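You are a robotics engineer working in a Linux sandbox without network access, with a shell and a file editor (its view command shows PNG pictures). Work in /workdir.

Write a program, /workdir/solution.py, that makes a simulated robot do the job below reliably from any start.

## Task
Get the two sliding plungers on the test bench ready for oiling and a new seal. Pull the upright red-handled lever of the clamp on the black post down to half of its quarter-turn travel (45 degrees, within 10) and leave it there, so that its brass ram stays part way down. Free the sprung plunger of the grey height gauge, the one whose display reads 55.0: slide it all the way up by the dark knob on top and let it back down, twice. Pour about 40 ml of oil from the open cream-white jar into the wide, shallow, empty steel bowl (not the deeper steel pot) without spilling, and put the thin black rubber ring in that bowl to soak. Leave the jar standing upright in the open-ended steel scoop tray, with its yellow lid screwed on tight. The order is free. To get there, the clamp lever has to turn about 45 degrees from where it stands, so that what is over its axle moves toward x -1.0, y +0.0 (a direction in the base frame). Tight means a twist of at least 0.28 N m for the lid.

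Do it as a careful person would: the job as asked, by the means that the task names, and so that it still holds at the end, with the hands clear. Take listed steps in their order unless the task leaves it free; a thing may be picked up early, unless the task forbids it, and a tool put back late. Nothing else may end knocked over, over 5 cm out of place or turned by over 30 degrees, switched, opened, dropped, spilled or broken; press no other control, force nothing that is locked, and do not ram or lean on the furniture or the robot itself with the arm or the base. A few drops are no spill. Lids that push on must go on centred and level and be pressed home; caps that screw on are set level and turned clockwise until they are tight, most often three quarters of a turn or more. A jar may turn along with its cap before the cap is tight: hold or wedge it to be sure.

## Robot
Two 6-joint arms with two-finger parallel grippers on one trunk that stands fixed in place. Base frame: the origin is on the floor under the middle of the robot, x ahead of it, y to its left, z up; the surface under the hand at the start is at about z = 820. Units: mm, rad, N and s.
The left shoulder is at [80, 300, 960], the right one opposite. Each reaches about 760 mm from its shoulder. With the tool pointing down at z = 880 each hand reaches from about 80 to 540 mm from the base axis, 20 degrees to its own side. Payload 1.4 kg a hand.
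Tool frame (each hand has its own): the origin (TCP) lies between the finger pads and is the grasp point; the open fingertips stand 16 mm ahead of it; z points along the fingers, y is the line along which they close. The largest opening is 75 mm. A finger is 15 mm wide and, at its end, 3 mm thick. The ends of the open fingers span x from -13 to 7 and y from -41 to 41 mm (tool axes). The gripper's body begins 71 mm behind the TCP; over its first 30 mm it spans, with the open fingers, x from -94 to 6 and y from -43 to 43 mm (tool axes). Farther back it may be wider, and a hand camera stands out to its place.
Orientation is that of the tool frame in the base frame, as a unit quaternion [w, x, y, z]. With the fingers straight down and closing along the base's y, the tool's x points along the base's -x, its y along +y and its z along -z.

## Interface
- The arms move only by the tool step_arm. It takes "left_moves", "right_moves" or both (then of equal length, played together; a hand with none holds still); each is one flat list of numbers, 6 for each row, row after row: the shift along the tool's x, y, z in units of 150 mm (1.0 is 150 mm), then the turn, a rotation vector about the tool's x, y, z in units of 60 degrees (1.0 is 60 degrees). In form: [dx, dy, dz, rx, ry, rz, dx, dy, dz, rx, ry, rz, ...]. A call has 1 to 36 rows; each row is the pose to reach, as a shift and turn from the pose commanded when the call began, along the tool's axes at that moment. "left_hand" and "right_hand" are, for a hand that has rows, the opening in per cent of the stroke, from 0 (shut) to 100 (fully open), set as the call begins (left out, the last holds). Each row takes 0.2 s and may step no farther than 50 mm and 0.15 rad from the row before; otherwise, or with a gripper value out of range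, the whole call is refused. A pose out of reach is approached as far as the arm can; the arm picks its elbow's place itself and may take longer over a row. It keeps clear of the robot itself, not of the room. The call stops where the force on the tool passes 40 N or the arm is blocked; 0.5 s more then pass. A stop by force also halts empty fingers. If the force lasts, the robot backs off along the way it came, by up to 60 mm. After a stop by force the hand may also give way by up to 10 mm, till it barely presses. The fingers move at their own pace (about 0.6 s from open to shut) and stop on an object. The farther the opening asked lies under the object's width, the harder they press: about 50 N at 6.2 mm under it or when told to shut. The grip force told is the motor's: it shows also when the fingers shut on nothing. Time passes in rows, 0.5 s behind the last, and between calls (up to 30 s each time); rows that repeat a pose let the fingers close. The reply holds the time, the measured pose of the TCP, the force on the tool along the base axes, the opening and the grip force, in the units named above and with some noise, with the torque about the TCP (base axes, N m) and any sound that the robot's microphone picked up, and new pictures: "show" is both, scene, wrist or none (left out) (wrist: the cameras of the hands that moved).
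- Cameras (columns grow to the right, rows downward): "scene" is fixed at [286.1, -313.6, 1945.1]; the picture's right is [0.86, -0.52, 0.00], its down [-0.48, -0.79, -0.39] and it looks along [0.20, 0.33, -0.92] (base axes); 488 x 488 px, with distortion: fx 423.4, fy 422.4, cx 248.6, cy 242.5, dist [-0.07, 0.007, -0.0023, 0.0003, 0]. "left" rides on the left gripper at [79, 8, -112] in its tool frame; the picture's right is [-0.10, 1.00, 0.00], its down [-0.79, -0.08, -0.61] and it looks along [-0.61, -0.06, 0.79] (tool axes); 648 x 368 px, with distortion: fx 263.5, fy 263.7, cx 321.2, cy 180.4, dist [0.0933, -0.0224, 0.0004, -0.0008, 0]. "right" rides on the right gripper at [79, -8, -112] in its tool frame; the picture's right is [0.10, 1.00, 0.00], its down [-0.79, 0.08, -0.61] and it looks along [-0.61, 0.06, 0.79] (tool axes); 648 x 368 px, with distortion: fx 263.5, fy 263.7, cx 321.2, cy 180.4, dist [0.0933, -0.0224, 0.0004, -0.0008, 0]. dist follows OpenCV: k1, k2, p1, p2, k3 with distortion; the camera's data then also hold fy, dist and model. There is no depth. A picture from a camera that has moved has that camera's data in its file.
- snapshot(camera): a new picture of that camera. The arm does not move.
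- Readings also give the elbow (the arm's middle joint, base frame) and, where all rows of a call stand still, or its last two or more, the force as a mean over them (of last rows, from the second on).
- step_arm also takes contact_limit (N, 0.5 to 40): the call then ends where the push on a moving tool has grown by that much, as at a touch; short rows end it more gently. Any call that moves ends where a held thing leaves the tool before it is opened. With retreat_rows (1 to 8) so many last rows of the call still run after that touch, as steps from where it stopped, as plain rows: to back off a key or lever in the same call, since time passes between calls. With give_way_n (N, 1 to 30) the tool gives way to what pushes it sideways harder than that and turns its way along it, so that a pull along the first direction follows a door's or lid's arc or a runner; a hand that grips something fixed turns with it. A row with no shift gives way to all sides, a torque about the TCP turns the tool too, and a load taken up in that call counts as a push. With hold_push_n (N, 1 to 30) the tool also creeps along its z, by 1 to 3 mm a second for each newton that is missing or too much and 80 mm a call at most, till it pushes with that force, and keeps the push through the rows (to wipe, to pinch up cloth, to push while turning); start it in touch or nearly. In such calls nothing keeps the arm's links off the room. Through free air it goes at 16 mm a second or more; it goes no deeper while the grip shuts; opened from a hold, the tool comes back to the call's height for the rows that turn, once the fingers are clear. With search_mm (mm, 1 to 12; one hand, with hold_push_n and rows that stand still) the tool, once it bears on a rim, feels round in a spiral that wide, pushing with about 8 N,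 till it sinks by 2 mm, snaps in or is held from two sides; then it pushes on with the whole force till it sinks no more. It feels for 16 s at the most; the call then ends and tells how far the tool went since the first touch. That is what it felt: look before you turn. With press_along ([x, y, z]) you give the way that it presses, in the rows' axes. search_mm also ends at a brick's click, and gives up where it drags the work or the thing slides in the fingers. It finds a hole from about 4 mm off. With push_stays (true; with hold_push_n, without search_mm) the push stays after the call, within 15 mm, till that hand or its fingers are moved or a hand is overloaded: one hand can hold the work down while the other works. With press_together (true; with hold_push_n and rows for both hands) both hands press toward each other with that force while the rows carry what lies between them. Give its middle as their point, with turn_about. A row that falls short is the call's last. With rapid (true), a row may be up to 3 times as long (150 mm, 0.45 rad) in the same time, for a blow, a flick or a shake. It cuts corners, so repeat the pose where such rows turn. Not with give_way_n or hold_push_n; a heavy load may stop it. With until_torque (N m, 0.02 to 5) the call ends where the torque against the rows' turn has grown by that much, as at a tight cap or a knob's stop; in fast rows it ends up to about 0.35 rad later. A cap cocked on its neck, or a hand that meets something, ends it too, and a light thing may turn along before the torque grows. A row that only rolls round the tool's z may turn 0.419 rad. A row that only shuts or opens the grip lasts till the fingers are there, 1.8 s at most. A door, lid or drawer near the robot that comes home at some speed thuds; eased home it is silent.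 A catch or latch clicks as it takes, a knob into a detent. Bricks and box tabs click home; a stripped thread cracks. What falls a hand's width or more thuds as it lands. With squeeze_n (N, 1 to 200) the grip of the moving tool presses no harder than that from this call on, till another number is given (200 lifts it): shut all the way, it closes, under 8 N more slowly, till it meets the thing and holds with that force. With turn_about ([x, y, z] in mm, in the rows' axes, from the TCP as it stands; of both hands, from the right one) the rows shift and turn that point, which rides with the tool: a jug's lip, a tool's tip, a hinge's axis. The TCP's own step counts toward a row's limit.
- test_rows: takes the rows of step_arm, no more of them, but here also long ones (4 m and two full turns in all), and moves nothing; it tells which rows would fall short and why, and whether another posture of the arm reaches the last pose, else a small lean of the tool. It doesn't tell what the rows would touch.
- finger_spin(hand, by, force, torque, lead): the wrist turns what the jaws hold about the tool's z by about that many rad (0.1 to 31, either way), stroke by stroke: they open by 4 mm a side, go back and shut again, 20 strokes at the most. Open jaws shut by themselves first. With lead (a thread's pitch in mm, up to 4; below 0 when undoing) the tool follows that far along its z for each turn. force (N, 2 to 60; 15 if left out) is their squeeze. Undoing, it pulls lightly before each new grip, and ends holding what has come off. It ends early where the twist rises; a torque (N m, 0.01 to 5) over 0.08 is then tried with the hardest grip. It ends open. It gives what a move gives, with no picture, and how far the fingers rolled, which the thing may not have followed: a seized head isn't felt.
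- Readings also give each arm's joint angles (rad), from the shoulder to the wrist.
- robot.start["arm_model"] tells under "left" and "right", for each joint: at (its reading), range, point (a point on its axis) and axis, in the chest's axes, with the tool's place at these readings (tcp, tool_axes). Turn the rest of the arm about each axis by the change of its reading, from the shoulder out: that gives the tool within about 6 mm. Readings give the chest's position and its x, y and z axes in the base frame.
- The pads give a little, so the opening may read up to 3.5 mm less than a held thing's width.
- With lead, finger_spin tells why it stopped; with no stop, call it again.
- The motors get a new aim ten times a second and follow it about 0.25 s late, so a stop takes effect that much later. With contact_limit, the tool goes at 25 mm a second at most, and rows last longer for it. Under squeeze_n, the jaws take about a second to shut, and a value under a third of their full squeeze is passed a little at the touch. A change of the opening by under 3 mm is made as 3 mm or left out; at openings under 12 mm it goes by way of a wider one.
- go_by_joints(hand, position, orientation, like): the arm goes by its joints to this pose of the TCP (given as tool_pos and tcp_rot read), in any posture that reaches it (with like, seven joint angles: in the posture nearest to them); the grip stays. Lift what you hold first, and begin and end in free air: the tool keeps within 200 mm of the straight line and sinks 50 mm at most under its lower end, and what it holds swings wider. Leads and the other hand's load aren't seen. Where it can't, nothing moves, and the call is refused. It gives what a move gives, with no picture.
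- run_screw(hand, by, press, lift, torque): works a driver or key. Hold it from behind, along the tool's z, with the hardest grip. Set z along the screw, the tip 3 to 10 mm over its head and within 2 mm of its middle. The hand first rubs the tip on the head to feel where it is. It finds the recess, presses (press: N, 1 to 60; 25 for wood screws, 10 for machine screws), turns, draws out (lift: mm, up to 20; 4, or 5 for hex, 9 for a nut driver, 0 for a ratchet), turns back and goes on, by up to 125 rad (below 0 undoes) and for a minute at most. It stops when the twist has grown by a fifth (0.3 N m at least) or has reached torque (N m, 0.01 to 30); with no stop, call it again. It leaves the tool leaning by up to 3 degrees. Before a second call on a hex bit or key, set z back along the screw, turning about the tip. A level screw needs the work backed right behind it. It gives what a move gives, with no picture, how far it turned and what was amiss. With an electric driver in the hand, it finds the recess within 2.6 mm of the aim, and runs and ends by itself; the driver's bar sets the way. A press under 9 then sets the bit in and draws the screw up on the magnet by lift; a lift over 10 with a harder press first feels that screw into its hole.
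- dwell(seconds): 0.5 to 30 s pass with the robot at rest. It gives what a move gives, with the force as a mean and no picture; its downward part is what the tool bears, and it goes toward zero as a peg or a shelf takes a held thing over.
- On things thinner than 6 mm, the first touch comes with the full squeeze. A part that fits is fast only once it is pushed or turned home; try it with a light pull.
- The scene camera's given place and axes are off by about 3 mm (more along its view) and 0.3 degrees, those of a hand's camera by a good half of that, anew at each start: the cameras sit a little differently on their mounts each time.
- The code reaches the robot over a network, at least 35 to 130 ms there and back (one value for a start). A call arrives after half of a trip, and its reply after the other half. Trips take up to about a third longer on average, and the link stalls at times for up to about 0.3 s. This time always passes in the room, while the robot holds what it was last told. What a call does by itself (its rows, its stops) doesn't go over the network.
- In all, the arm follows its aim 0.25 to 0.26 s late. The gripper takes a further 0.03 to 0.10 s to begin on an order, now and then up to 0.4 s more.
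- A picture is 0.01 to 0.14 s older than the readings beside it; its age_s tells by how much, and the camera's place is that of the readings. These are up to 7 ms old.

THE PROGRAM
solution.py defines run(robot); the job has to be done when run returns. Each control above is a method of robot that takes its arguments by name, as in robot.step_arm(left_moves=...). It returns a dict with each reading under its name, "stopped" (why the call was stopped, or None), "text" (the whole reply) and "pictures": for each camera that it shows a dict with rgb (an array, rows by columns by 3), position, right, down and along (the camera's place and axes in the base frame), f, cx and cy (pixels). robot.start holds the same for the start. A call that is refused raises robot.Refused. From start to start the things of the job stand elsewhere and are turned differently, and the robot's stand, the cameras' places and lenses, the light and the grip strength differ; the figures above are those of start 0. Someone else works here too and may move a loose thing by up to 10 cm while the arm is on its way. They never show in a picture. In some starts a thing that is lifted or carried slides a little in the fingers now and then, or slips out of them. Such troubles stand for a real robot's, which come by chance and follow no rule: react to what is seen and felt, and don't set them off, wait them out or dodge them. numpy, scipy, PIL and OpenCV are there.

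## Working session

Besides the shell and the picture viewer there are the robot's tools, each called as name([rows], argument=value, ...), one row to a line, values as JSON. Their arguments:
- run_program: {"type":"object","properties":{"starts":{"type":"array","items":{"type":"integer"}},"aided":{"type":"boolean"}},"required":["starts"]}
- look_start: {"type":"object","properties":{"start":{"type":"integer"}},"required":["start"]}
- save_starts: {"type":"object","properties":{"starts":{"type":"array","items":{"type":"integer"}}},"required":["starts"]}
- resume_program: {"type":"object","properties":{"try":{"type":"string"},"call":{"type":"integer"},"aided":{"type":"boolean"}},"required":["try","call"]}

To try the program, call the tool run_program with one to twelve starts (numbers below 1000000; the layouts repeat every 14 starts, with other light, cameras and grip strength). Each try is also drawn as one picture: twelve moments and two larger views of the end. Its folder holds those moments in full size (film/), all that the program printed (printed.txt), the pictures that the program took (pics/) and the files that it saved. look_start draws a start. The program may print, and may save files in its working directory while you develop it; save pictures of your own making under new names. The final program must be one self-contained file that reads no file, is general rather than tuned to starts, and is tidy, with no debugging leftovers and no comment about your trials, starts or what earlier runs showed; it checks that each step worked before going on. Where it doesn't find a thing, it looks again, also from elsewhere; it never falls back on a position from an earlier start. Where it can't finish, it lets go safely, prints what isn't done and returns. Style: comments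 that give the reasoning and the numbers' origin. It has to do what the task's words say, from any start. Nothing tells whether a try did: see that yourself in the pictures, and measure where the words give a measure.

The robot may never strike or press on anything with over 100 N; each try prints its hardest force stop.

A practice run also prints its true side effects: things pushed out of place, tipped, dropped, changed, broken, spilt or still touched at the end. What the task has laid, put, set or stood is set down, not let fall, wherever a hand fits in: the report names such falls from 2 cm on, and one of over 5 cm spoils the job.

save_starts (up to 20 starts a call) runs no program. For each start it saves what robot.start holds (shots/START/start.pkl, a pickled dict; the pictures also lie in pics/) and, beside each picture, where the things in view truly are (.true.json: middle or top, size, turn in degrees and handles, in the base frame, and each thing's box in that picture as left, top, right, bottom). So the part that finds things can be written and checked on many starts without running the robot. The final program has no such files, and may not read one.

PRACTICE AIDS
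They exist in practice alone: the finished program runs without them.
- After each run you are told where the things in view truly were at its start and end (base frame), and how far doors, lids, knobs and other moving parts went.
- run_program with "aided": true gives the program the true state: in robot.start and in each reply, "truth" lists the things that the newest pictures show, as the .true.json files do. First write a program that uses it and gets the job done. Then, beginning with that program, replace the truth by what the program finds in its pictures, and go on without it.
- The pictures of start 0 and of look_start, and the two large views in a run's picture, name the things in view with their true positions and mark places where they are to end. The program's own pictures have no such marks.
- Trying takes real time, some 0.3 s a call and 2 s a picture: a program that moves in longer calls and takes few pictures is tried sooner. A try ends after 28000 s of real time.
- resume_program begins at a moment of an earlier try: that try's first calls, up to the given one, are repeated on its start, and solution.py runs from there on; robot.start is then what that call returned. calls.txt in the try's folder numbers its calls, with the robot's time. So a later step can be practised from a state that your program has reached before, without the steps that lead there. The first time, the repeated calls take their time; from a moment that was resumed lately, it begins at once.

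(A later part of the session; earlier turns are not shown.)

```bash
cd /workdir; cat dev/core.py
```

```text
"""Get a test bench ready for oiling and a new seal, with two soft arms and no depth camera.

The order is: ring into the bowl, oil onto it, lid onto the jar, jar into the tray, the
gauge's plunger, the clamp's lever. All of it rests on three ideas:

- The arms' readings are off by some degrees. A first look round shows the same speckles
  of the bench top from many postures, and that tells each joint's error.
- A thing is found by laying the edges of its shape on the pictures. It is looked at again
  as the hand closes in, and while it is carried.
- Each step checks its outcome, and raises Trouble when in doubt. The hands then set down
  what they hold, the bench is looked at anew, and the step goes on from what is there.

Units are mm, N, ml and degrees; joint angles and rotation vectors are in rad. A pose is a
point p and a matrix R whose columns are the tool's axes, both in the base frame.
"""
import contextlib
import copy
import itertools

import cv2
import numpy as np
from scipy.spatial.transform import Rotation

BENCH = 820.0                       # height of the bench top, from the task
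UP = np.array([0.0, 0.0, 1.0])


class Trouble(Exception):
    """A step could not be done or could not be confirmed."""


class OutOfReach(Trouble):
    """A move was not begun, as the arm could not have made it."""


# ------------------------------------------------------------------ geometry

def vec(*v):
    return np.array(v, float)


def unit(v):
    return v / np.linalg.norm(v, axis=-1, keepdims=True)


def norm(v):
    return float(np.linalg.norm(v))


def turn(rotvec):
    return Rotation.from_rotvec(rotvec).as_matrix()


def rotvec(R):
    return Rotation.from_matrix(R).as_rotvec()


def yaw(deg):
    return turn(UP * np.radians(deg))


def level(deg):
    """The level unit vector with this heading."""
    return yaw(deg)[:, 0]


def heading(v):
    return float(np.degrees(np.arctan2(v[1], v[0])))


def at_height(p, h):
    """The point h mm over the bench, above or below p."""
    return vec(p[0], p[1], BENCH + h)


def aim(head, pitch, roll=0.0):
    """Tool axes for fingers with this heading and pitch (90 is straight down)."""
    return yaw(head) @ turn([0, np.radians(pitch - 90), 0]) @ np.diag([-1.0, 1, -1]) @ yaw(roll)


def as_axes(columns):
    u, _, v = np.linalg.svd(np.array(columns, float).T)
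    return u @ v


def circle(centre, radius, axis=UP, n=72):
    a = unit(np.cross([0.0, 1.0, 0.0], axis))
    t = np.linspace(0, 2 * np.pi, n, endpoint=False)[:, None]
    return centre + radius * (np.cos(t) * a + np.sin(t) * np.cross(axis, a))


def align(a, b):
    """The smallest turn that takes the direction a to b."""
    axis = np.cross(a, b)
    return turn(axis / (norm(axis) + 1e-9) * np.arctan2(norm(axis), a @ b))


# ---------------------------------------------------------------------- arms

WIDE = 75.0                         # the fingers' largest opening, from the task
JOINTS = [0, 1, 3, 4, 5, 6]         # the third of the seven listed joints is fixed
ELBOW = 0.45                        # its least bend (rad): a straighter arm's readings can't be trusted
# Measured between command and reading: how far friction makes each joint trail (rad), and
# how stiffly its controller pulls it along (N m per rad).
TRAIL = vec(3.5, 12, 7.5, 4.5, 6, 4.5) / 1000
STIFFNESS = vec(80, 80, 80, 20, 20, 15)
# Measured between reading and picture: how far each joint yields to its load behind the
# motor's encoder (rad per N m), for links of about these masses.
FLEX = np.radians([0, 0.045, 0.22, 0.1, 1.1, 0])
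LINK_KG = vec(1.47, 0.98, 0.47, 0.4, 0.7)
# An arm's unknown errors and their likely sizes, after the task's figures: six joint zeros,
# the place of its foot, and the shift and turn of the camera on its mount.
ARM_SIGMA = np.r_[np.radians([1.5, 1, 1, 4, 4, 4]), 12, 12, 5, 1.5, 1.5, 1.5, np.radians([0.2] * 3)]


class Arm:
    """One arm: its kinematics as read and as they truly are, and its latest state."""

    def __init__(self, robot, side):
        self.robot, self.side = robot, side
        self.out = 1 if side == "left" else -1      # sign of y on this arm's side
        model, chest = robot.start["arm_model"][side], vec(*robot.start["chest position"])
        self.zero = np.array(model["at"])[JOINTS]
        self.limits = np.array(model["range"])[JOINTS]
        self.points = np.array(model["point"])[JOINTS] + chest
        self.axes = unit(np.array(model["axis"])[JOINTS])
        self.tcp, self.tool = np.array(model["tcp"]) + chest, as_axes(model["tool_axes"])
        self.errors = np.zeros(len(ARM_SIGMA))
        self.other, self.load = None, None          # the other arm, and what this one holds
        self.read(robot.start)
        self.rest()
        # Where the camera sits in the tool frame, by the readings.
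        picture = robot.start["pictures"][side]
        p, R = self.chain(self.q)[:2]
        self.eye = R.T @ (picture["position"] - p)
        self.eye_axes = R.T @ as_axes([picture[k] for k in ("right", "down", "along")])

    def chain(self, q):
        """The tool's pose and every joint's point and axis at the angles q."""
        R, t = np.eye(3), np.zeros(3)
        points, axes = np.empty((6, 3)), np.empty((6, 3))
        for i, step in enumerate(turn(self.axes * (q - self.zero)[:, None])):
            points[i], axes[i] = R @ self.points[i] + t, R @ self.axes[i]
            t, R = t + R @ (self.points[i] - step @ self.points[i]), R @ step
        return R @ self.tcp + t, R @ self.tool, points, axes

    def sag(self, q):
        """How far the joints yield to the arm's weight."""
        p, R, P, axes = self.chain(q)
        centres = np.vstack([(P[1:4] + P[2:5]) / 2, P[5], p + R @ [-44, 0, -90]])
        levers = (centres[None] - P[:, None]) / 1000
        beyond = np.arange(1, 6)[None] >= np.arange(6)[:, None]
        moments = np.cross((levers * (beyond * LINK_KG)[..., None]).sum(1), -9.81 * UP)
        return FLEX * (axes * moments).sum(1)

    def true_pose(self, q):
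        p, R = self.chain(q + self.errors[:6] + self.sag(q))[:2]
        return p + self.errors[6:9], R

    def angles(self, p, R, q):
        """Angles near q at which the ideal arm has this pose, and the miss in mm."""
        for _ in range(40):
            now, axes_now, P, axes = self.chain(q)
            miss = np.r_[(p - now) / 200, rotvec(R @ axes_now.T)]
            if np.abs(miss).max() < 5e-5:
                break
            J = np.vstack([np.cross(axes, now - P).T / 200, axes.T])
            step = np.linalg.solve(J.T @ J + 1e-3 * np.eye(6), J.T @ miss)
            q = np.clip(q + step * min(1, 0.4 / np.abs(step).max()),
                        self.limits[:, 0] - 0.1, self.limits[:, 1] + 0.1)
        return q, 200 * norm(miss)

    def solve(self, p, R, near=None):
        """The readings at which the tool truly has this pose, or None if out of reach."""
        near = self.zero if near is None else near
        q, miss = self.angles(p - self.errors[6:9], R, near + self.errors[:6])
        reading = q - self.errors[:6] - self.sag(q)
        if miss > 0.5 or self.room(reading) < 0.02 or reading[2] < ELBOW:
            return None
        # The joints meet their stops by the true pose, whatever they read.
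        q, miss = self.angles(p, R, q)
        return reading if miss < 0.5 and self.room(q) > 0 else None

    def room(self, q):
        """The distance to the nearest joint limit."""
        return float(np.minimum(q - self.limits[:, 0], self.limits[:, 1] - q).min())

    def read(self, reply):
        w, x, y, z = reply[self.side + "_tcp_rot"]
        self.q = self.angles(vec(*reply[self.side + "_tool_pos"]),
                             Rotation.from_quat([x, y, z, w]).as_matrix(),
                             np.array(reply[self.side + "_joint angles"])[JOINTS])[0]
        self.force = vec(*reply.get(self.side + "_mean force", reply[self.side + "_force"]))
        self.torque = vec(*reply[self.side + "_torque"])
        self.opening = reply[self.side + "_opening"]

    @property
    def p(self):
        return self.true_pose(self.q)[0]

    @property
    def R(self):
        return self.true_pose(self.q)[1]

    def facing(self, p):
        """The heading from this arm's foot to p: the one that keeps the wrist straight."""
        return heading(p - self.points[0])

    def play(self, qs, opening=None, touching=False, push=None, **options):
        """Send the joints through the angles qs, one row each. In free air the command is
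        corrected by what the joints fell short; when `touching` something it is not, so
        that the push stays known. `push` is a force to exert (N)."""
        pushes = np.linspace(self.push, np.zeros(3) if push is None else push, len(qs) + 1)[1:]
        if opening is not None:
            options[self.side + "_hand"] = float(np.clip(100 * opening / WIDE, 0, 100))
        for first in range(0, len(qs), 36):     # a call takes 36 rows, in units of 150 mm and 60 degrees
            p0, R0 = self.chain(self.sent)[:2]
            rows, goal, lean = [], self.goal, self.lean
            for q, push in zip(qs[first:first + 36], pushes[first:]):
                # Lead each joint by its friction, in the direction in which it moves.
                moved = np.abs(q - goal) > 0.0012
                lean, goal = np.where(moved, np.sign(q - goal), lean), np.where(moved, q, goal)
                p, _, points, axes = self.chain(q)
                spring = np.cross(axes, (p - points) / 1000) @ push / STIFFNESS
                sent = q + TRAIL * lean + self.short + spring
                p, R = self.chain(sent)[:2]
                rows += [*(R0.T @ (p - p0) / 150), *(rotvec(R0.T @ R) / (np.pi / 3))]
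            try:
                reply = self.robot.step_arm(**{self.side + "_moves": [float(v) for v in rows]}, **options)
            except self.robot.Refused as why:
                raise Trouble(f"a move of the {self.side} hand was refused: {why}") from None
            self.sent, self.goal, self.lean, self.push = sent, goal, lean, push
            self.read(reply)
            self.other.read(reply)
            if reply["stopped"]:
                self.rest()         # a stop takes the command back to the tool
                raise Trouble(reply["stopped"].split(";")[0])
            # The pads give 3.5 mm at most; fingers that shut farther have lost their hold.
            if self.load and self.opening < max(self.load.width - 5, self.load.width / 2):
                raise Trouble(f"the {self.side} hand has lost its grip on the {self.load.thing.name}")
        if touching:
            return
        (p, R), (aimed, aimed_axes) = self.chain(self.q)[:2], self.chain(self.goal)[:2]
        # Twice as much as friction and a load can explain.
        if norm(p - aimed) > 30 or norm(rotvec(R.T @ aimed_axes)) > 0.08:
            self.rest()
            raise Trouble(f"the {self.side} arm has not got to where it was sent")
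        self.goal, self.short = self.q, self.sent - self.q - TRAIL * self.lean

    def rest(self):
        """Take it that the command lies where the arm is."""
        self.sent, self.goal = self.q, self.q
        self.lean = np.zeros(6)     # -1 to 1: which way each joint last dragged its friction
        self.short = np.zeros(6)    # what each joint falls short apart from that
        self.push = np.zeros(3)

    def nearest(self, p, R, near=None, most=40):
        """The angles for a pose. Where it is too far, the hand leans back by up to `most`
        degrees, about the foot of what it holds: that brings the wrist nearer the shoulder."""
        pivot = self.load.foot if self.load else np.zeros(3)
        for deg in range(0, most + 1, 2):
            leaning = turn(-np.radians(deg) * level(self.facing(p) + 90)) @ R
            q = self.solve(p + (R - leaning) @ pivot, leaning, near)
            if q is not None:
                return q
        raise OutOfReach(f"the {self.side} hand cannot reach {np.round(p)}")

    def sweep(self, keys, step=35.0):
        """Rows that lead through these angles by at most `step` mm and 6 degrees each. That
        leaves room for the corrections within a row's limits of 50 mm and 0.15 rad."""
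        qs = []
        for start, end in zip([self.goal] + keys, keys):
            poses = [self.chain(q)[:2] for q in np.linspace(start, end, 5)]
            worst = max(max(norm(b[0] - a[0]) / step, norm(rotvec(a[1].T @ b[1])) / 0.105)
                        for a, b in zip(poses, poses[1:]))
            qs += list(np.linspace(start, end, max(1, int(np.ceil(4 * worst - 0.1))) + 1)[1:])
        return qs

    def follow(self, poses, step=25.0, most=0, hold=0, **options):
        """Move the tool through these poses, and stay at the last for `hold` rows."""
        keys = [self.goal]
        for p, R in poses:
            keys.append(self.nearest(p, R, keys[-1], most))
        self.play(self.sweep(keys[1:], step) + keys[-1:] * hold, **options)

    def between(self, p, R, step):
        """Poses on the straight way to this one. They take their axes from the joints' own
        way there, so that the wrist never tries to roll through its stop."""
        end = self.nearest(p, R)
        p0, p = self.true_pose(self.goal)[0], self.true_pose(end)[0]
        n = int(np.ceil(max(norm(p - p0) / step, np.abs(end - self.goal)[3:].max() / 0.3, 1)))
        return [(p0 + f * (p - p0), self.true_pose(self.goal + f * (end - self.goal))[1])
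                for f in np.linspace(0, 1, n + 1)[1:]]

    def line(self, p, R=None, step=25.0, **options):
        """Move the tool straight to a pose; without R it keeps its axes."""
        R = self.true_pose(self.goal)[1] if R is None else R
        self.follow(self.between(p, R, step), step, most=40, **options)

    def grip(self, opening, squeeze=200):
        """Open or shut the fingers where the hand is, and wait the second that they may take."""
        self.play([self.goal] * 6, opening, touching=True, squeeze_n=squeeze)

    def look(self):
        """A new picture from this hand's camera."""
        return View(self.robot.snapshot(camera=self.side)["pictures"][self.side], self)


# ------------------------------------------------------------------- cameras

SCENE_SIGMA = np.r_[3, 3, 5, np.radians([0.3] * 3)]     # the task's figures


def finger_corners(opening, side):
    """Corners of one finger in the tool frame: the task's thin tip, which widens to the
    broad root that the hand's own camera shows."""
    y = opening / 2
    return np.array([[x, side * (y + dy), z] for x, dy, z in [
        (7, 0, 16), (7, 3, 16), (-9, 0, 16), (-9, 3, 16),
        (7, 0, -60), (7, 24, -60), (-70, 0, -60), (-70, 24, -60)]])


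class View:
    """A picture with its camera. A hand's picture also knows the posture it was taken in."""

    def __init__(self, picture, arm=None, errors=None):
        self.rgb, self.arm = picture["rgb"], arm
        self.K = np.array([[picture["f"], 0, picture["cx"]],
                           [0, picture.get("fy", picture["f"]), picture["cy"]], [0, 0, 1.0]])
        self.dist = np.array(picture.get("dist", np.zeros(5)), float)
        self.given = (np.array(picture["position"], float),
                      as_axes([picture[k] for k in ("right", "down", "along")]))
        self.clear = np.full(self.rgb.shape[:2], 255, np.uint8)     # 0 where the own hand is
        if arm:
            R = self.given[1] @ arm.eye_axes.T
            self.q = arm.angles(self.given[0] - R @ arm.eye, R, arm.q)[0]
            self.bent = self.q + arm.sag(self.q)
            self.o, self.R = arm.eye, arm.eye_axes
            for side in (-1, 1):
                hull = cv2.convexHull(self.pixels(finger_corners(arm.opening, side)).astype(np.int32))
                cv2.fillConvexPoly(self.clear, hull, 0)
            self.clear[int(self.pixels(vec(7, 0, -70))[0, 1]):] = 0       # the gripper's body
            self.clear = cv2.erode(self.clear, np.ones((11, 11), np.uint8))
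        self.place(arm.errors if arm else np.zeros(6) if errors is None else errors)

    def without(self, points):
        """This view with the outline of these points blanked, for what hides behind them."""
        other = copy.copy(self)
        other.clear = self.clear.copy()
        hull = cv2.convexHull(np.clip(self.pixels(points), -2000, 2000).astype(np.int32))
        cv2.fillConvexPoly(other.clear, hull, 0)
        return other

    def pose(self, errors):
        """The camera's true place and axes, given its arm's or its own errors."""
        if not self.arm:
            return self.given[0] + errors[:3], turn(errors[3:]) @ self.given[1]
        p, R = self.arm.chain(self.bent + errors[:6])[:2]
        return (p + errors[6:9] + R @ (self.arm.eye + errors[9:12]),
                R @ turn(errors[12:]) @ self.arm.eye_axes)

    def place(self, errors):
        self.o, self.R = self.pose(errors)

    def pixels(self, points):
        """Where points lie in the picture; those behind or far beside it land far outside."""
        c = (np.atleast_2d(points) - self.o) @ self.R
        x = c[..., :2] / np.maximum(c[..., 2:], 1e-3)
        r2 = np.minimum((x ** 2).sum(-1, keepdims=True), 3.0)
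        k1, k2, p1, p2, k3 = self.dist
        x = np.clip(x, -20, 20)
        u, v = x[..., :1], x[..., 1:]
        x = x * (1 + r2 * (k1 + r2 * (k2 + r2 * k3))) + np.concatenate(
            [2 * p1 * u * v + p2 * (r2 + 2 * u * u), p1 * (r2 + 2 * v * v) + 2 * p2 * u * v], -1)
        return x * self.K.diagonal()[:2] + self.K[:2, 2]

    def rays(self, pixels):
        """Unit directions in the base frame through these pixels."""
        flat = cv2.undistortPointsIter(np.array(pixels, float).reshape(-1, 1, 2), self.K, self.dist,
                                       None, None, (cv2.TERM_CRITERIA_COUNT, 20, 0)).reshape(-1, 2)
        return unit(np.c_[flat, np.ones(len(flat))] @ self.R.T)

    def sample(self, pixels, image=None):
        """The picture's values at an array of pixels, and which of them are in sight."""
        uv = np.asarray(pixels, np.float32)
        values = cv2.remap(self.rgb if image is None else image, uv, None, cv2.INTER_LINEAR,
                           borderMode=cv2.BORDER_REPLICATE)
        return values, cv2.remap(self.clear, uv, None, cv2.INTER_LINEAR) == 255


def plan_grid(x0, x1, y0, y1, z, step=1.0):
    """Points of a level grid; x runs down its rows and y along them."""
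    x, y = np.meshgrid(np.arange(x0, x1, step), np.arange(y0, y1, step), indexing="ij")
    return np.dstack([x, y, np.full(x.shape, float(z))])


# --------------------------------------------------------------- calibration

def bench_marks(view):
    """Speckles of the bench top in one picture: their places, descriptors and pixels."""
    grid = plan_grid(180, 640, -450, 450, BENCH)    # redrawn from above, all pictures look alike
    rgb, seen = view.sample(view.pixels(grid))
    if view.arm:    # far parts are too blurred, and dark ones are not bench
        seen &= (np.linalg.norm(grid - view.o, axis=2) < 480) & (rgb.max(2) > 60)
    weight, grey = seen.astype(np.float32), np.log(rgb.mean(2, dtype=np.float32) + 10)

    def blur(sigma):
        return cv2.GaussianBlur(grey * weight, (0, 0), sigma) / (cv2.GaussianBlur(weight, (0, 0), sigma) + 1e-4)

    # Keep the detail between 1 and 5 mm in size, which shadows and exposure hardly change.
    grain = np.clip(128 + 1200 * (blur(0.8) - blur(5)) * weight, 0, 255).astype(np.uint8)
    inside = cv2.erode(seen.astype(np.uint8), np.ones((9, 9), np.uint8))
    keys, descriptors = cv2.SIFT_create(1500, contrastThreshold=0.02).detectAndCompute(grain, inside)
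    if len(keys) < 20:
        return None
    places = grid[0, 0] + np.array([[k.pt[1], k.pt[0], 0] for k in keys])
    return places, descriptors, view.rays(view.pixels(places)) @ view.R


def shared_marks(a, b):
    """Camera-frame rays to the marks that two pictures share, or None."""
    apart = np.abs(a[0][:, None, :2] - b[0][None, :, :2]).max(2)
    unlike = (a[1] ** 2).sum(1)[:, None] + (b[1] ** 2).sum(1) - 2 * a[1] @ b[1].T
    unlike[apart > 90] = 1e9        # more than six degrees of error can shift a mark
    best, second = np.partition(unlike, 1, axis=1)[:, :2].T
    i = np.flatnonzero((best < 0.75 ** 2 * second) & (second < 1e9))
    j = unlike[i].argmin(1)
    if len(i) < 15:
        return None
    H, agree = cv2.findHomography(a[0][i, :2], b[0][j, :2], cv2.RANSAC, 1.2)
    if H is None or len(set(j[agree.ravel() > 0])) < 15:
        return None
    keep = np.flatnonzero(agree)
    keep = keep[np.linspace(0, len(keep) - 1, min(40, len(keep))).astype(int)]
    return a[2][i[keep]], b[2][j[keep]]


def calibrate(views, arms):
    """Find the errors of both arms and of the scene camera that make all pictures agree on
    where the bench's speckles lie. Returns the scene camera's errors and, for each arm,
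    how many of its pictures agree with others."""
    marks = [bench_marks(v) for v in views]
    pairs = [(i, j, shared_marks(marks[i], marks[j])) for i in range(len(views)) for j in range(i)
             if marks[i] and marks[j] and (views[i].arm or views[j].arm)]
    pairs = [pair for pair in pairs if pair[2]]
    if not pairs:
        return np.zeros(6), [0, 0]
    owner = [np.concatenate([[pair[k]] * len(pair[2][0]) for pair in pairs]) for k in (0, 1)]
    rays = [np.vstack([pair[2][k] for pair in pairs]) for k in (0, 1)]
    sigma, n = np.r_[ARM_SIGMA, ARM_SIGMA, SCENE_SIGMA], len(ARM_SIGMA)
    share = {arms[0]: slice(0, n), arms[1]: slice(n, 2 * n), None: slice(2 * n, None)}
    # Each picture may also be a little off by itself: the joints have some play.
    play = np.r_[[0.6] * 3, np.radians([0.15] * 3)]

    def poses(x):
        return [v.pose((x * sigma)[share[v.arm]]) for v in views]

    def gaps(cameras, own):
        o = np.array([c[0] for c in cameras]) + own[:, :3] * play[:3]
        R = turn(own[:, 3:] * play[3:]) @ np.array([c[1] for c in cameras])
        hits = []
        for k, ray in zip(owner, rays):
            d = np.einsum("nij,nj->ni", R[k], ray)
            hits.append(o[k, :2] + d[:, :2] * ((BENCH - o[k, 2]) / d[:, 2])[:, None])
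        # In proportion to the cameras' height, or sinking them all would shrink the gaps.
        return (hits[0] - hits[1]) * (nominal / (o[owner[0], 2] + o[owner[1], 2] - 2 * BENCH))[:, None]

    heights = np.array([v.given[0][2] - BENCH for v in views])
    nominal = heights[owner[0]] + heights[owner[1]]
    x, own = np.zeros(len(sigma)), np.zeros((len(views), 6))
    for k in range(14):     # Gauss-Newton steps, ever less trusting of gaps over 1 mm
        cameras = poses(x)
        gap = gaps(cameras, own)
        columns = [gaps(poses(x + d), own) - gap for d in 1e-3 * np.eye(len(x))]
        columns += [gaps(cameras, own + d.reshape(own.shape)) - gap for d in 1e-3 * np.eye(own.size)]
        J = np.array(columns).reshape(len(columns), -1).T / 1e-3
        miss = np.linalg.norm(gap, axis=1)
        weight = np.repeat(1 / (1 + (miss / max(1.0, 40 * 0.6 ** k)) ** 2), 2)
        step = np.linalg.solve(J.T @ (J * weight[:, None]) + np.eye(J.shape[1]),
                               J.T @ (weight * gap.ravel()) + np.r_[x, own.ravel()])
        x, own = x - step[:len(x)], own - step[len(x):].reshape(own.shape)
    errors = x * sigma
    for arm in arms:
        arm.errors = errors[share[arm]]
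    for view in views:
        view.place(errors[share[view.arm]])
    good = np.bincount(np.concatenate([k[miss < 1.0] for k in owner]), minlength=len(views)) >= 40
    return errors[share[None]], [sum(g for g, v in zip(good, views) if v.arm is arm) for arm in arms]
```

```bash
cd /workdir; cat dev/edges.py dev/models.py dev/find.py | cut -c1-220; cat dev/spy.py
```

```text
# -------------------------------------------------------------- finding edges

def tint(rgb, name):
    """One number for each pixel, little affected by exposure and colour cast."""
    r, g, b = np.moveaxis(rgb.astype(np.float32), -1, 0)
    if name == "yellow":
        return (np.minimum(r, 1.3 * g) - b) / (r + b + 30) * 2
    if name == "red":
        return (r - np.maximum(g, b)) / (r + 30) * 2
    grey = np.log((r + g + b) / 3 + 15)
    return 0.3 * grey if name == "black" else grey      # for edges far starker than stains


def arc(view, centre, axis, radius, height, part="all", n=60):
    """Points, tangents and outward directions of a circle on a round thing: all of it,
    or the part that is near to or far from the camera."""
    middle = centre + height * axis
    points = circle(middle, radius, axis, n)
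    outward = (points - middle) / radius
    facing = ((view.o - points) * outward).sum(1)
    keep = {"all": np.ones(n, bool), "near": facing > 0, "far": facing < 0}[part]
    return points[keep], np.cross(axis, outward[keep]), outward[keep]


def flanks(view, centre, axis, radius, low, high, n=12):
    """The same for the two straight sides of a cylinder's outline."""
    toward = view.o - centre - ((view.o - centre) @ axis) * axis
    cos = min(1.0, radius / norm(toward))
    sides = [cos * unit(toward) + s * np.sqrt(1 - cos ** 2) * unit(np.cross(axis, toward)) for s in (-1, 1)]
    n = n if cos < 0.8 else 0       # from right above, no sides show
    outward = np.repeat(sides, n, axis=0)
    along = np.tile(np.linspace(low, high, n), 2)[:, None] * axis
    return centre + radius * outward + along, np.tile(axis, (2 * n, 1)), outward


def segment(a, b, outward, n=16):
    """The same for a straight edge, short of its corners."""
    points = a + np.linspace(0.06, 0.94, n)[:, None] * (b - a)
    return points, np.tile(unit(b - a), (n, 1)), np.tile(outward, (n, 1))


def find_edges(view, curve, name, kind, reach):
    """Look across a curve for an edge: a "fall" or "rise" outward, a "step" either way,
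    or a "bright" line. For the points in sight, returns them, their pixels'
    normals, how far off the edge lies and how clear it is (0 to 1). Distances are in
    pixels, or in units of 0.7 mm where the camera is so near that a pixel is finer."""
    points, tangents, outward = curve
    if len(points) == 0:
        return points, np.zeros((0, 2)), np.zeros(0), np.zeros(0)
    uv = view.pixels(points)
    along = unit(view.pixels(points + 0.2 * tangents) - uv + 1e-9)
    normal = along[:, ::-1] * [1, -1]
    normal *= np.where(((view.pixels(points + 0.2 * outward) - uv) * normal).sum(1) < 0, -1, 1)[:, None]
    zoom = max(1.0, 0.7 * view.K[0, 0] / norm(points.mean(0) - view.o))
    steps = np.arange(-2 * reach - 5, 2 * reach + 6) / 2
    strip = uv[:, None] + zoom * steps[:, None] * normal[:, None]
    samples = [view.sample(strip + zoom * d * along[:, None]) for d in (-1, 0, 1)]
    v = np.mean([tint(rgb, name) for rgb, _ in samples], axis=0)
    seen = samples[1][1][:, len(steps) // 2 - 5:len(steps) // 2 + 6].all(1)
    rise = v[:, 6:-2] - v[:, 2:-6]
    ridge = v[:, 4:-4] - (v[:, :-8] + v[:, 8:]) / 2
    answer = {"rise": rise, "fall": -rise, "step": np.abs(rise), "bright": ridge}[kind]
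    answer, steps = answer * samples[1][1][:, 4:-4], steps[4:-4]
    soft = np.maximum(answer, 0) / (np.abs(answer) + 0.1)
    best = (soft * np.exp(-0.25 * (steps / reach) ** 2))[:, 1:-1].argmax(1) + 1
    rows = np.arange(len(best))
    for _ in range(3):      # from the weighted choice, climb to the edge's own peak
        best = np.clip(best + np.array([answer[rows, best + d] for d in (-1, 0, 1)]).argmax(0) - 1,
                       1, len(steps) - 2)
    a, b, c = (answer[rows, best + d] for d in (-1, 0, 1))
    shift = steps[best] + 0.5 * np.clip((c - a) / np.maximum(2 * (2 * b - a - c), 1e-6), -1, 1)
    clear = np.clip((b - 0.02) / 0.1, 0, 1)     # 2 per cent is the pictures' grain, 12 a plain edge
    return points[seen], normal[seen] / zoom, shift[seen], clear[seen]


def fit(views, edges, centre, axes, freedom, reaches=(9, 6, 4, 2, 2)):
    """Move a thing's model until its edges lie on those in the pictures. `freedom` is how
    far it may be off: along the base's three axes (mm) and about them (degrees). Returns
    its place, its axes, and the share of its edges in sight that were found."""
    scale = np.r_[freedom[:3], np.radians(freedom[3:])]
    x, start, start_axes = np.zeros(6), centre, axes
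    for reach in reaches:
        J, shift, clear = [], [], []
        for view in views:
            for curve, name, kind in edges(view, centre, axes):
                points, normal, d, c = find_edges(view, curve, name, kind, reach)
                if len(points):
                    uv = view.pixels(points)
                    G = np.stack([((view.pixels(points + 0.1 * e) - uv) * normal).sum(1) / 0.1
                                  for e in np.eye(3)], 1)
                    J.append(np.hstack([G, np.cross(points - centre, G)]) * scale)
                    shift.append(d)
                    clear.append(c)
        if sum(map(len, J)) < 15:
            return start, start_axes, 0.0
        J, shift, clear = np.vstack(J), np.concatenate(shift), np.concatenate(clear)
        step = np.zeros(6)
        for width in (reach / 2, reach / 3, reach / 4, reach / 4):      # stray edges count ever less
            w = clear / (1 + ((shift - J @ step) / width) ** 2) ** 2
            step = np.linalg.solve(J.T @ (J * w[:, None]) + np.eye(6), J.T @ (w * shift) - x)
        x += step
        centre, axes = start + (x * scale)[:3], turn((x * scale)[3:]) @ start_axes
    return centre, axes, float((clear * (np.abs(shift - J @ step) < 1.0)).mean())


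def best_fit(views, edges, centre, offsets, *rest):
    """The best of the fits that begin at these offsets, as any one may settle on a
    highlight. Of two that are as good, the nearer counts."""
    fits = [fit(views, edges, centre + offset, *rest) for offset in offsets]
    return max(fits, key=lambda f: f[2] - 0.003 * norm(f[0] - centre))

# --------------------------------------------------------- the things' shapes
# All sizes are in mm, measured in the hand cameras' pictures; heights count from the foot.

JAR_R, JAR_H = 34.0, 88.0
NECK_R, MOUTH_R, NECK_LOW = 25.9, 23.4, 68.2      # outside, inside, and where the inside widens
BORE_R, SHOULDER, JAR_FLOOR = 31.5, 54.0, 3.0     # the inside of the jar's straight part
COLLAR_R, COLLAR_H = 28.6, 71.0                   # the yellow ring under the neck
LID_R, LID_H, LID_SEAT = 29.0, 14.5, 77.0         # the last is its lower edge when screwed on
BOWL_R, BOWL_H, BOWL_FLOOR = 60.0, 54.0, 4.0
RING_R, RING_H = 13.9, 3.5
KNOB_R, KNOB_H, KNOB_AT = 10.5, 18.0, 249.0       # the last is its middle's height at rest
KNOB_TRAVEL = 40.0
GRIP_R, GRIP_L, LEVER_L, AXLE_AT = 9.5, 60.0, 105.0, 183.0      # LEVER_L: axle to mid-grip
# The tray's floor, from one corner of its open end round to the other, about the place
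# where the jar is to stand; and the height of its walls at these corners.
TRAY = np.array([[-96, -74.4, 0], [57.5, -47.2, 0], [57.5, 47.2, 0], [-96, 74.4, 0]])
TRAY_WALLS, TRAY_FLOOR = vec(23, 67.5, 67.5, 23), 2.0


def body_edges(view, foot, axes):
    """The jar from its rounded foot up to its collar."""
    up = axes[:, 2]
    return [(flanks(view, foot, up, JAR_R, 10, 46), "grey", "step"),
            (arc(view, foot, up, JAR_R - 0.3, 4, "near"), "grey", "step"),
            (arc(view, foot, up, COLLAR_R, COLLAR_H, "near"), "yellow", "fall")]


def jar_edges(view, foot, axes):
    up = axes[:, 2]
    sight = view.o - foot - JAR_H * up
    edges = body_edges(view, foot, axes)
    if norm(sight) > 1.1 * view.K[0, 0]:    # from afar the rim and the collar are mere lines
        return edges[:1] + [(arc(view, foot, up, (NECK_R + MOUTH_R) / 2, JAR_H), "grey", "bright"),
                            (arc(view, foot, up, COLLAR_R - 1, COLLAR_H + 0.7, "near"), "yellow", "bright")]
    edges += [(arc(view, foot, up, NECK_R, COLLAR_H + 1.9, "near"), "yellow", "rise"),
              (flanks(view, foot, up, NECK_R, 75, 87, 4), "grey", "step")]
    if unit(sight) @ up > 0.2:
        edges += [(arc(view, foot, up, NECK_R, JAR_H, "far"), "grey", "step"),
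                  (arc(view, foot, up, MOUTH_R, JAR_H, "near"), "grey", "rise")]
    return edges


def lid_edges(view, foot, axes):
    up = axes[:, 2]
    return [(arc(view, foot, up, LID_R - 0.5, LID_H, "far"), "yellow", "fall"),
            (arc(view, foot, up, LID_R - 0.5, LID_H, "near"), "grey", "fall"),
            (arc(view, foot, up, LID_R, 0, "near"), "yellow", "fall")]


def closed_jar_edges(view, foot, axes):
    up, edges = axes[:, 2], body_edges(view, foot, axes)
    if (view.o - foot) @ up > LID_SEAT + LID_H + 20:
        return edges + lid_edges(view, foot + LID_SEAT * up, axes)[:2]
    return edges + [(flanks(view, foot, up, LID_R, LID_SEAT + 2, LID_SEAT + LID_H - 2, 4), "yellow", "fall")]


def bowl_edges(view, foot, axes):
    up = axes[:, 2]
    return [(arc(view, foot, up, BOWL_R, BOWL_H), "grey", "step"),
            (arc(view, foot, up, 54, 0, "near"), "grey", "rise")]


def ring_edges(view, foot, axes):
    return [(arc(view, foot, axes[:, 2], RING_R + way * RING_H / 2, RING_H / 2, n=36), "black", kind)
            for way, kind in ((-1, "fall"), (1, "rise"))]


def tray_edges(view, foot, axes):
    low = foot + TRAY @ axes.T + UP
    high = low + TRAY_WALLS[:, None] * UP
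    walls = [(k, unit(np.cross(low[k + 1] - low[k], UP))) for k in range(3)]
    # Seen from outside, a wall hides the feet of the others.
    near = [cv2.convexHull(view.pixels(np.vstack([low[k:k + 2], high[k:k + 2]])).astype(np.float32))
            for k, outward in walls if (view.o - low[k]) @ outward > 0]
    edges = []
    for k, outward in walls:
        curve = segment(low[k], low[k + 1], outward)
        keep = [all(cv2.pointPolygonTest(hull, tuple(uv), True) < 2 for hull in near)
                for uv in view.pixels(curve[0])]
        edges += [(tuple(part[keep] for part in curve), "black", "step"),
                  (segment(high[k], high[k + 1], outward), "black", "step")]
    return edges


def rod_edges(view, middle, up, radius, length, name, kind):
    """The outline of a short rod: its sides, and the half of each end that stands out."""
    ends = [arc(view, middle, up, radius, h, "far" if (view.o - middle - h * up) @ up * h > 0 else "near", 24)
            for h in (-length / 2, length / 2)]
    return [(flanks(view, middle, up, radius, 2 - length / 2, length / 2 - 2), name, kind)] + [
        ((points, tangents, np.tile(way * up, (len(points), 1))), name, kind)
        for (points, tangents, _), way in zip(ends, (-1, 1))]


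def knob_edges(view, middle, axes):
    return rod_edges(view, middle, axes[:, 2], KNOB_R, KNOB_H, "grey", "rise")


def lever_edges(view, middle, axes):
    return rod_edges(view, middle, axes[:, 2], GRIP_R, GRIP_L, "red", "fall")

# ------------------------------------------------------------- finding things

BENCH_BOX = (180, 620, -480, 480)       # x and y ranges in which a hand can take anything
# How far a fit may move a thing that stands, or is held: mm along and degrees about x, y, z.
STANDING, HELD = vec(8, 8, 2, 0.01, 0.01, 4), vec(4, 4, 4, 4, 4, 0.01)
FOUND = 0.4         # share of edges: real things show over half of theirs, bare bench under a third


def plan_view(view, grid, name):
    """A tint of the picture as it would look from above on a level grid, and where it is seen."""
    rgb, seen = view.sample(view.pixels(grid))
    if view.arm:    # a hand's camera is no use far off or at a grazing angle
        away = np.linalg.norm(grid - view.o, axis=2)
        seen &= (away < 480) & (view.o[2] - grid[..., 2] > 0.3 * away)
    return tint(rgb, name), seen


def peaks(scores, apart, n=3):
    """The indices of the n best places that lie some cells apart."""
    scores, found = scores.copy(), []
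    for _ in range(n):
        i, j = np.unravel_index(scores.argmax(), scores.shape)
        found.append((i, j))
        scores[max(0, i - apart):i + apart, max(0, j - apart):j + apart] = -9
    return found


def box_round(p, reach):
    return p[0] - reach, p[0] + reach, p[1] - reach, p[1] + reach


class Thing:
    """A round thing on the bench: how it looks, and where it was last seen. It is first
    spotted by level `circles`: radius, height, the distance from there to either side of
    the edge, the tint, and the kind of edge. `hold` is how it is taken: at what height,
    how far ahead of the TCP on the pads, and how wide it is there."""

    def __init__(self, name, radius, height, edges, circles=None, hold=None):
        self.name, self.radius, self.height = name, radius, height
        self.edges, self.circles, self.hold = edges, circles, hold
        self.foot, self.axes, self.sure = None, np.eye(3), False

    def posts(self):
        """Upright cylinders that it fills: x, y, radius and height."""
        return np.array([[*self.foot[:2], self.radius, self.height]])

    def outline(self, foot, axes, margin=0.0):
        """Points round its foot and its top."""
        up = axes[:, 2]
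        return np.vstack([circle(foot + h * up, self.radius + margin, up, 12)
                          for h in (-margin, self.height + margin)])

    def guesses(self, views, box, step=1.25):
        """The places in the box, with axes, round which the circles show best."""
        total, count = 0, 0
        rows, columns = (int((box[k + 1] - box[k]) / step) for k in (0, 2))
        for radius, height, width, name, kind in self.circles:
            pad = int((radius + width) / step) + 2
            grid = plan_grid(-pad, rows + pad, -pad, columns + pad, 0) * step + [box[0], box[2], BENCH + height]

            def at(image, offset):
                i, j = np.round(offset).astype(int) + pad
                return image[i:i + rows, j:j + columns]

            for view in views:
                image, seen = plan_view(view, grid, name)
                for spoke in circle(np.zeros(3), 1 / step, n=24)[:, :2]:
                    inner, line, outer = (at(image, (radius + d) * spoke) for d in (-width, 0, width))
                    answer = (np.minimum(inner, outer) - line if kind == "dark" else
                              line - np.maximum(inner, outer) if kind == "bright" else
                              (inner - outer) / 3 if kind == "fall" else np.abs(inner - outer))
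                    weight = at(seen, (radius - width) * spoke) & at(seen, (radius + width) * spoke)
                    total = total + weight * np.clip(answer, -0.05, 0.25)
                    count = count + weight.astype(np.float32)
        # Half a blank view is added, so that a glimpse of a few spokes can't score well.
        scores = total / (count + 12 * len(self.circles))
        return [(vec(box[0] + i * step, box[2] + j * step, BENCH), np.eye(3)) for i, j in peaks(scores, 16)]

    def match(self, views, foot, axes):
        """Fit it near a place in each of the pictures that show most of that place from
        nearest. The middle one of three results counts, as one view may be blocked."""
        outline = self.outline(foot, axes)

        def remoteness(view):
            return norm(view.o - foot) / (view.sample(view.pixels(outline)[None])[1].mean() + 1e-3)

        fits = [fit([view], self.edges, foot, axes, STANDING) for view in sorted(views, key=remoteness)[:3]]
        return sorted(fits, key=lambda f: f[2])[len(fits) // 2]

    def search(self, views, box=BENCH_BOX):
        """Look for it all over the box. Tells whether it was found."""
        for guess in self.guesses(views, box):
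            foot, axes, share = self.match(views, *guess)
            self.sure = share >= FOUND
            if self.sure:
                self.foot, self.axes = foot, axes
                break
        return self.sure


class Tray(Thing):
    """The one thing that is not round. Its foot is the middle of the narrow part of its floor."""

    def posts(self):
        corners = np.c_[(self.foot + TRAY @ self.axes.T)[:, :2], np.full(4, 4.0), TRAY_WALLS]
        return np.vstack([np.linspace(a, b, 12) for a, b in zip(corners, corners[1:])])

    def outline(self, foot, axes):
        low = foot + TRAY @ axes.T
        return np.vstack([low, low + TRAY_WALLS[:, None] * UP])

    def guesses(self, views, box, step=3.0):
        """From every side its three walls are dark, and the floor between them is not."""
        pad = 60
        grid = plan_grid(box[0] - pad * step, box[1] + pad * step, box[2] - pad * step, box[3] + pad * step,
                         BENCH + 8, step)
        images, seen = np.array([plan_view(view, grid, "grey") for view in views]).transpose(1, 0, 2, 3)
        mean = (images * seen).sum(0) / np.maximum(seen.sum(0), 1)
        dark = np.clip(np.percentile(mean[seen.any(0)], 60) - mean, 0, 1.0) * seen.any(0)
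        scores = []
        for angle in range(0, 360, 5):
            corners = TRAY @ yaw(angle).T
            wall, floor, outside = np.zeros((3, 2 * pad + 1, 2 * pad + 1), np.float32)
            for image, size, thickness in ((wall, 1.0, 2), (floor, 0.45, 6), (outside, 1.6, 3)):
                pixels = np.round(16 * (corners[:, 1::-1] * size / step + pad)).astype(np.int32)
                cv2.polylines(image, [pixels], False, 1.0, thickness, shift=4)
            kernel = wall / wall.sum() - 0.6 * floor / floor.sum() - 0.4 * outside / outside.sum()
            scores.append(cv2.filter2D(dark.astype(np.float32), -1, kernel)[pad:-pad, pad:-pad])
        best, angle = np.max(scores, axis=0), 5 * np.argmax(scores, axis=0)
        return [(at_height(grid[i + pad, j + pad], 0), yaw(angle[i, j])) for i, j in peaks(best, 10)]


def things():
    """The loose things. The lid is held near the fingertips, so that they clear what is
    under it; the jar at mid-height, where its wall is straight."""
    ring = Thing("ring", RING_R + 2, RING_H, ring_edges, [(RING_R, RING_H / 2, 4.0, "grey", "dark")],
                 hold=(0, 16, RING_H))
    lid = Thing("lid", LID_R, LID_H, lid_edges, [(LID_R, LID_H / 2, 9.0, "yellow", "fall")],
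                hold=(8, 11, 2 * LID_R))
    jar = Thing("jar", JAR_R, JAR_H, jar_edges, [((NECK_R + MOUTH_R) / 2, JAR_H, 3.5, "grey", "bright"),
                                                 (COLLAR_R - 1, COLLAR_H + 1, 4.5, "yellow", "bright")],
                hold=(38, 0, 2 * JAR_R))
    closed = Thing("closed jar", JAR_R, LID_SEAT + LID_H, closed_jar_edges,
                   [(LID_R, LID_SEAT + LID_H / 2, 9.0, "yellow", "fall")], hold=(LID_SEAT + 8, 9, 2 * LID_R))
    bowl = Thing("bowl", BOWL_R, BOWL_H, bowl_edges, [(BOWL_R - 0.5, BOWL_H, 3.0, "grey", "step")])
    return ring, lid, jar, closed, bowl, Tray("tray", 90, TRAY_WALLS.max(), tray_edges)


def bench_front(views):
    """The x of the bench's front edge, where the dark floor ends."""
    grid = plan_grid(120, 360, -200, 200, BENCH, 2.0)
    images, seen = np.array([plan_view(view, grid, "grey") for view in views]).transpose(1, 0, 2, 3)
    both = seen[:, 4:] * seen[:, :-4]
    rise = (np.clip(images[:, 4:] - images[:, :-4], -0.5, 0.5) * both).sum((0, 2)) / (both.sum((0, 2)) + 50)
    return grid[rise.argmax() + 2, 0, 0]


def redness(view, points):
    """How red (0 to 1) the picture is at a grid of points; nan where they are out of sight."""
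    rgb, seen = view.sample(view.pixels(points))
    return np.where(seen, np.clip((tint(rgb, "red") - 0.3) / 0.6, 0, 1), np.nan)


def red_patch(views, low, high, width):
    """The place at the back of the bench that is red between these heights from every side,
    or None. Other red things lie at other heights, so their sight lines don't meet there."""
    grids = [plan_grid(540, 800, -450, 450, BENCH + h, 2.5) for h in np.linspace(low, high, 5)]
    reds = [np.mean([redness(view, grid) for grid in grids], axis=0) for view in views]
    reds = np.array([cv2.GaussianBlur(red, (0, 0), width / 8) for red in reds])
    count = np.isfinite(reds).sum(0)
    scores = np.exp(np.nansum(np.log(reds + 0.01), axis=0) / np.maximum(count, 1)) * (count >= 3)
    best = peaks(scores, 1, 1)[0]
    return at_height(grids[0][best], 0) if scores[best] > 0.35 else None


def lever_way(angle):
    """The direction of the lever when pulled toward the robot by this angle."""
    return turn([0, -np.radians(angle), 0]) @ UP


def lever_angle(views, axle):
    """The angle at which the lever's red grip shows in these pictures, or None."""
    angles = np.arange(-20.0, 110.0)
    radii = np.linspace(LEVER_L - GRIP_L / 2 + 5, LEVER_L + GRIP_L / 2 - 5, 11)
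    points = axle + radii[:, None] * np.array([lever_way(a) for a in angles])[:, None]
    red = np.prod([np.nan_to_num(redness(view, points)).mean(1) for view in views], axis=0)
    weight = np.maximum(red - 0.6 * red.max(), 0) * (np.abs(angles - angles[red.argmax()]) < 15)
    return float(weight @ angles / weight.sum()) if red.max() > 0.5 ** len(views) else None


# -------------------------------------------------------------------- the oil

SLICES = np.arange(JAR_FLOOR, JAR_H, 0.25) + 0.125          # heights of thin slices of the jar
SLICE_R = np.interp(SLICES, [SHOULDER, NECK_LOW], [BORE_R, MOUTH_R])
HEAD = 3.5      # measured: the thick oil all but stops when it stands this many mm over the lip


def oil_volume(height):
    """The ml in the upright jar when the oil stands this high."""
    return float(np.interp(height, SLICES, np.cumsum(np.pi * SLICE_R ** 2) * 0.25 / 1000))


def oil_kept(tilt):
    """The ml that stay in the jar at this tilt: all up to the level of the lip, and HEAD more."""
    t = np.radians(tilt)
    c = np.clip((MOUTH_R - (JAR_H - SLICES) / np.tan(t) - HEAD / np.sin(t)) / SLICE_R, -1, 1)
    return float((SLICE_R ** 2 * (np.arccos(c) - c * np.sqrt(1 - c * c))).sum() * 0.25 / 1000)


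def oil_profile(view, foot):
    """For each slice of the standing jar, how much lighter the far wall looks just below
    it than just above it, through the mouth; nan where it is out of sight."""
    away = heading(foot - view.o)
    spokes = np.array([level(away + a) for a in range(-45, 46)])
    wall = foot + SLICES[:, None, None] * UP + SLICE_R[:, None, None] * spokes
    rgb, seen = view.sample(view.pixels(wall))
    for h in (JAR_H, NECK_LOW):
        part = (foot[2] + h - view.o[2]) / (wall[..., 2:] - view.o[2])
        seen &= np.linalg.norm((view.o + part * (wall - view.o) - foot)[..., :2], axis=2) < MOUTH_R - 1.2
    grey = cv2.blur(tint(rgb, "grey"), (5, 7))
    step = np.roll(grey, 5, 0) - np.roll(grey, -5, 0)
    seen = np.roll(seen, 8, 0) & np.roll(seen, -8, 0)
    count = seen.sum(1)
    return np.where(count >= 20, (np.clip(step, -0.4, 0.4) * seen).sum(1) / np.maximum(count, 1), np.nan)


def oil_height(profiles):
    """Where the oil's sheen begins in these profiles, or None if no clear step shows."""
    count = np.isfinite(profiles).sum(0)
    step = np.nansum(profiles, axis=0) / np.sqrt(np.maximum(count, 1))
    return float(SLICES[step.argmax()]) if step.max() > 0.06 else None      # three times the grain


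import pickle as _pk, builtins as _bi, traceback as _tb
_f=open('out.txt','w')
def P(*a): _bi.print(*a,file=_f,flush=True)
def print(*a): P('>>>',*a); _bi.print(*a)
class Spy:
    def __init__(s,r): s.r=r; s.start=r.start; s.Refused=r.Refused; s.log=[]; s.tag=''; s.truth=r.start.get('truth'); s.n=0; s.t=0
    def __getattr__(s,n):
        f=getattr(s.r,n)
        def g(**kw):
            r=f(**kw); s.n+=1; s.t=r.get('time',s.t)
            if r.get('truth'): s.truth=r['truth']
            if r.get('stopped'): P('   STOP',s.n,r['stopped'][:110])
            snd=[l for l in r['text'].split('\n') if 'heard' in l]
            if snd: P('   ',snd)
            s.log.append((n,kw,{k:x for k,x in r.items() if k!='pictures'},s.tag)); return r
        return g
_views=[]; _spy=[]; _plays=[]; _arms=[]; _fits=[]; _stack=[]
_quiet=[]
_TN={'body':'assembly oil jar','ring':'rubber o-ring','lid':'lid','bowl':'weighing bowl','jar':'assembly oil jar','closed_jar':'assembly oil jar','tray':'steel scoop tray goal','knob':'gauge lifting knob','lever':'clamp lever'}
def _tr(n):
    t=next((t for t in _spy[0].truth or [] if t['name']==_TN.get(n,n)),None)
    return '' if not t else ' '.join(f'{k[0]}={t[k]}' for k in ('centre','top','tilt','now') if k in t)
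_vi=View.__init__
def _init(self,*a,**k):
    _vi(self,*a,**k); self.i=len(_views); _views.append(self); self.tag='.'.join(_stack[-2:]); self.call=_spy[0].n; self.truth=_spy[0].truth
    if self.arm: self.opening=self.arm.opening
View.__init__=_init
_pl=Arm.play
def _play(self,qs,opening=None,**o):
    e=dict(side=self.side,q0=self.q.copy(),qs=np.array(qs),opening=opening,o=o,call=_spy[0].n,tag='.'.join(_stack)); _plays.append(e)
    try: _pl(self,qs,opening,**o)
    finally:
        e.update(q1=self.q.copy(),F=self.force,T=self.torque,open=self.opening)
        if 'look_round' not in _stack and 'park' not in _stack and 'travel' not in _stack:
            P(f'    {_spy[0].n} {self.side[0]} n{len(qs)} p={self.p.round(1)} e={(self.p-self.true_pose(qs[-1])[0]).round(1)} F={self.force.round(0)} o={self.opening}'+(f' T={self.torque[2]:.2f}/{self.other.torque[2]:.2f}' if 'twist' in _stack else ''))
Arm.play=_play
_ai=Arm.__init__
def _ainit(self,*a): _ai(self,*a); _arms.append(self)
Arm.__init__=_ainit
_fit=fit
def fit(views,edges,centre,axes,freedom,*a):
    r=_fit(views,edges,centre,axes,freedom,*a); n=edges.__name__[:-6]
    _fits.append(dict(views=[v.i for v in views],name=n,c0=centre,a0=axes,r=r,tag='.'.join(_stack),clear=None if views[0].clear is _views[views[0].i].clear else np.packbits(views[0].clear>0),freedom=freedom))
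    if 'look_round' not in _stack and not _quiet: P(f'  fit v{views[-1].i} {n} {r[0].round(1)} d={(r[0]-centre).round(1)} tilt={np.degrees(np.arccos(min(1,r[1][2,2]))):.1f} share={r[2]:.2f}',_tr(n))
    return r
_oh=oil_height
def oil_height(ps):
    h=_oh(ps); P('  OIL',h,h and round(oil_volume(h),1),[(float(SLICES[np.nanargmax(p)]),round(float(np.nanmax(p)),2)) for p in ps if np.isfinite(p).any()]); return h
_la=lever_angle
def lever_angle(*a):
    r=_la(*a); P('  LEVER',r,_tr('lever')); return r
def _wrap(cls,name):
    f=getattr(cls,name)
    def g(self,*a,**k):
        _stack.append(name); _spy[0].tag=name
        if name not in('travel','park','see','twist','clear_hands','watch'): P(f'[{_spy[0].n} t{_spy[0].t}] {name}',*[getattr(x,'name',getattr(x,'side',np.round(x,1) if isinstance(x,(np.ndarray,float)) and np.ndim(x)<2 else '')) for x in a])
        try: return f(self,*a,**k)
        finally:
            _stack.pop()
            if name=='look_round': P('  found',[(t.name,t.sure,None if t.foot is None else t.foot[:2].round()) for t in self.loose],self.front,self.gauge,self.clamp)
    setattr(cls,name,g)
for _n in 'look_round check_places see travel park carry approach shut_on lower set_down move clear_hands put_away watch jar_hangs soak_ring take_ring pour_oil gauge_oil tip_out stow_jar twist start_lid tighten put_in_tray home_in free_plunger pull_lever'.split(): _wrap(Job,_n)
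_run=run
def run(robot):
    np.set_printoptions(precision=2,suppress=True,linewidth=200)
    r=Spy(robot); _spy.append(r)
    try: _run(r)
    except Exception: P(_tb.format_exc()); raise
    finally:
        arms={a.side:{k:x for k,x in a.__dict__.items() if k not in('robot','other','load')} for a in _arms}
        V=[dict(v.__dict__,arm=v.arm.side if v.arm else None,rgb=cv2.imencode('.png',v.rgb)[1],clear=cv2.imencode('.png',v.clear)[1]) for v in _views]
        _pk.dump(dict(arms=arms,views=V,calls=r.log,truth0=robot.start.get('truth'),plays=_plays,fits=_fits,start={k:x for k,x in robot.start.items() if k!='pictures'}),open('log.pkl','wb'))
_fo=Arm.follow
def _follow(self,poses,step=25.0,most=0,hold=0,**o):
    _fo(self,poses,step,most,hold,**o)
    if hold>=20:
        self.look(); ax=self.load.pose()[1][:,2]; gx=(poses[-1][1]@self.load.axes)[:,2]
        P('  HOLD aimed %.1f believed %.1f'%(np.degrees(np.arccos(gx[2])),np.degrees(np.arccos(ax[2]))),_tr('jar'))
Arm.follow=_follow
_me=Load.measure
def _measure(self,view):
    _quiet.append(1); n=len(_fits); r=_me(self,view); _quiet.pop()
    if not self.hidden:
        c,a=self.pose(); P(f'  held v{view.i} {self.thing.name} {c.round(1)} tilt={np.degrees(np.arccos(min(1,a[2,2]))):.1f} slid={r:.1f}',np.round([f['r'][2] for f in _fits[n:]],2),_tr(self.thing.name.replace(' ','_')))
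    return r
Load.measure=_measure
```

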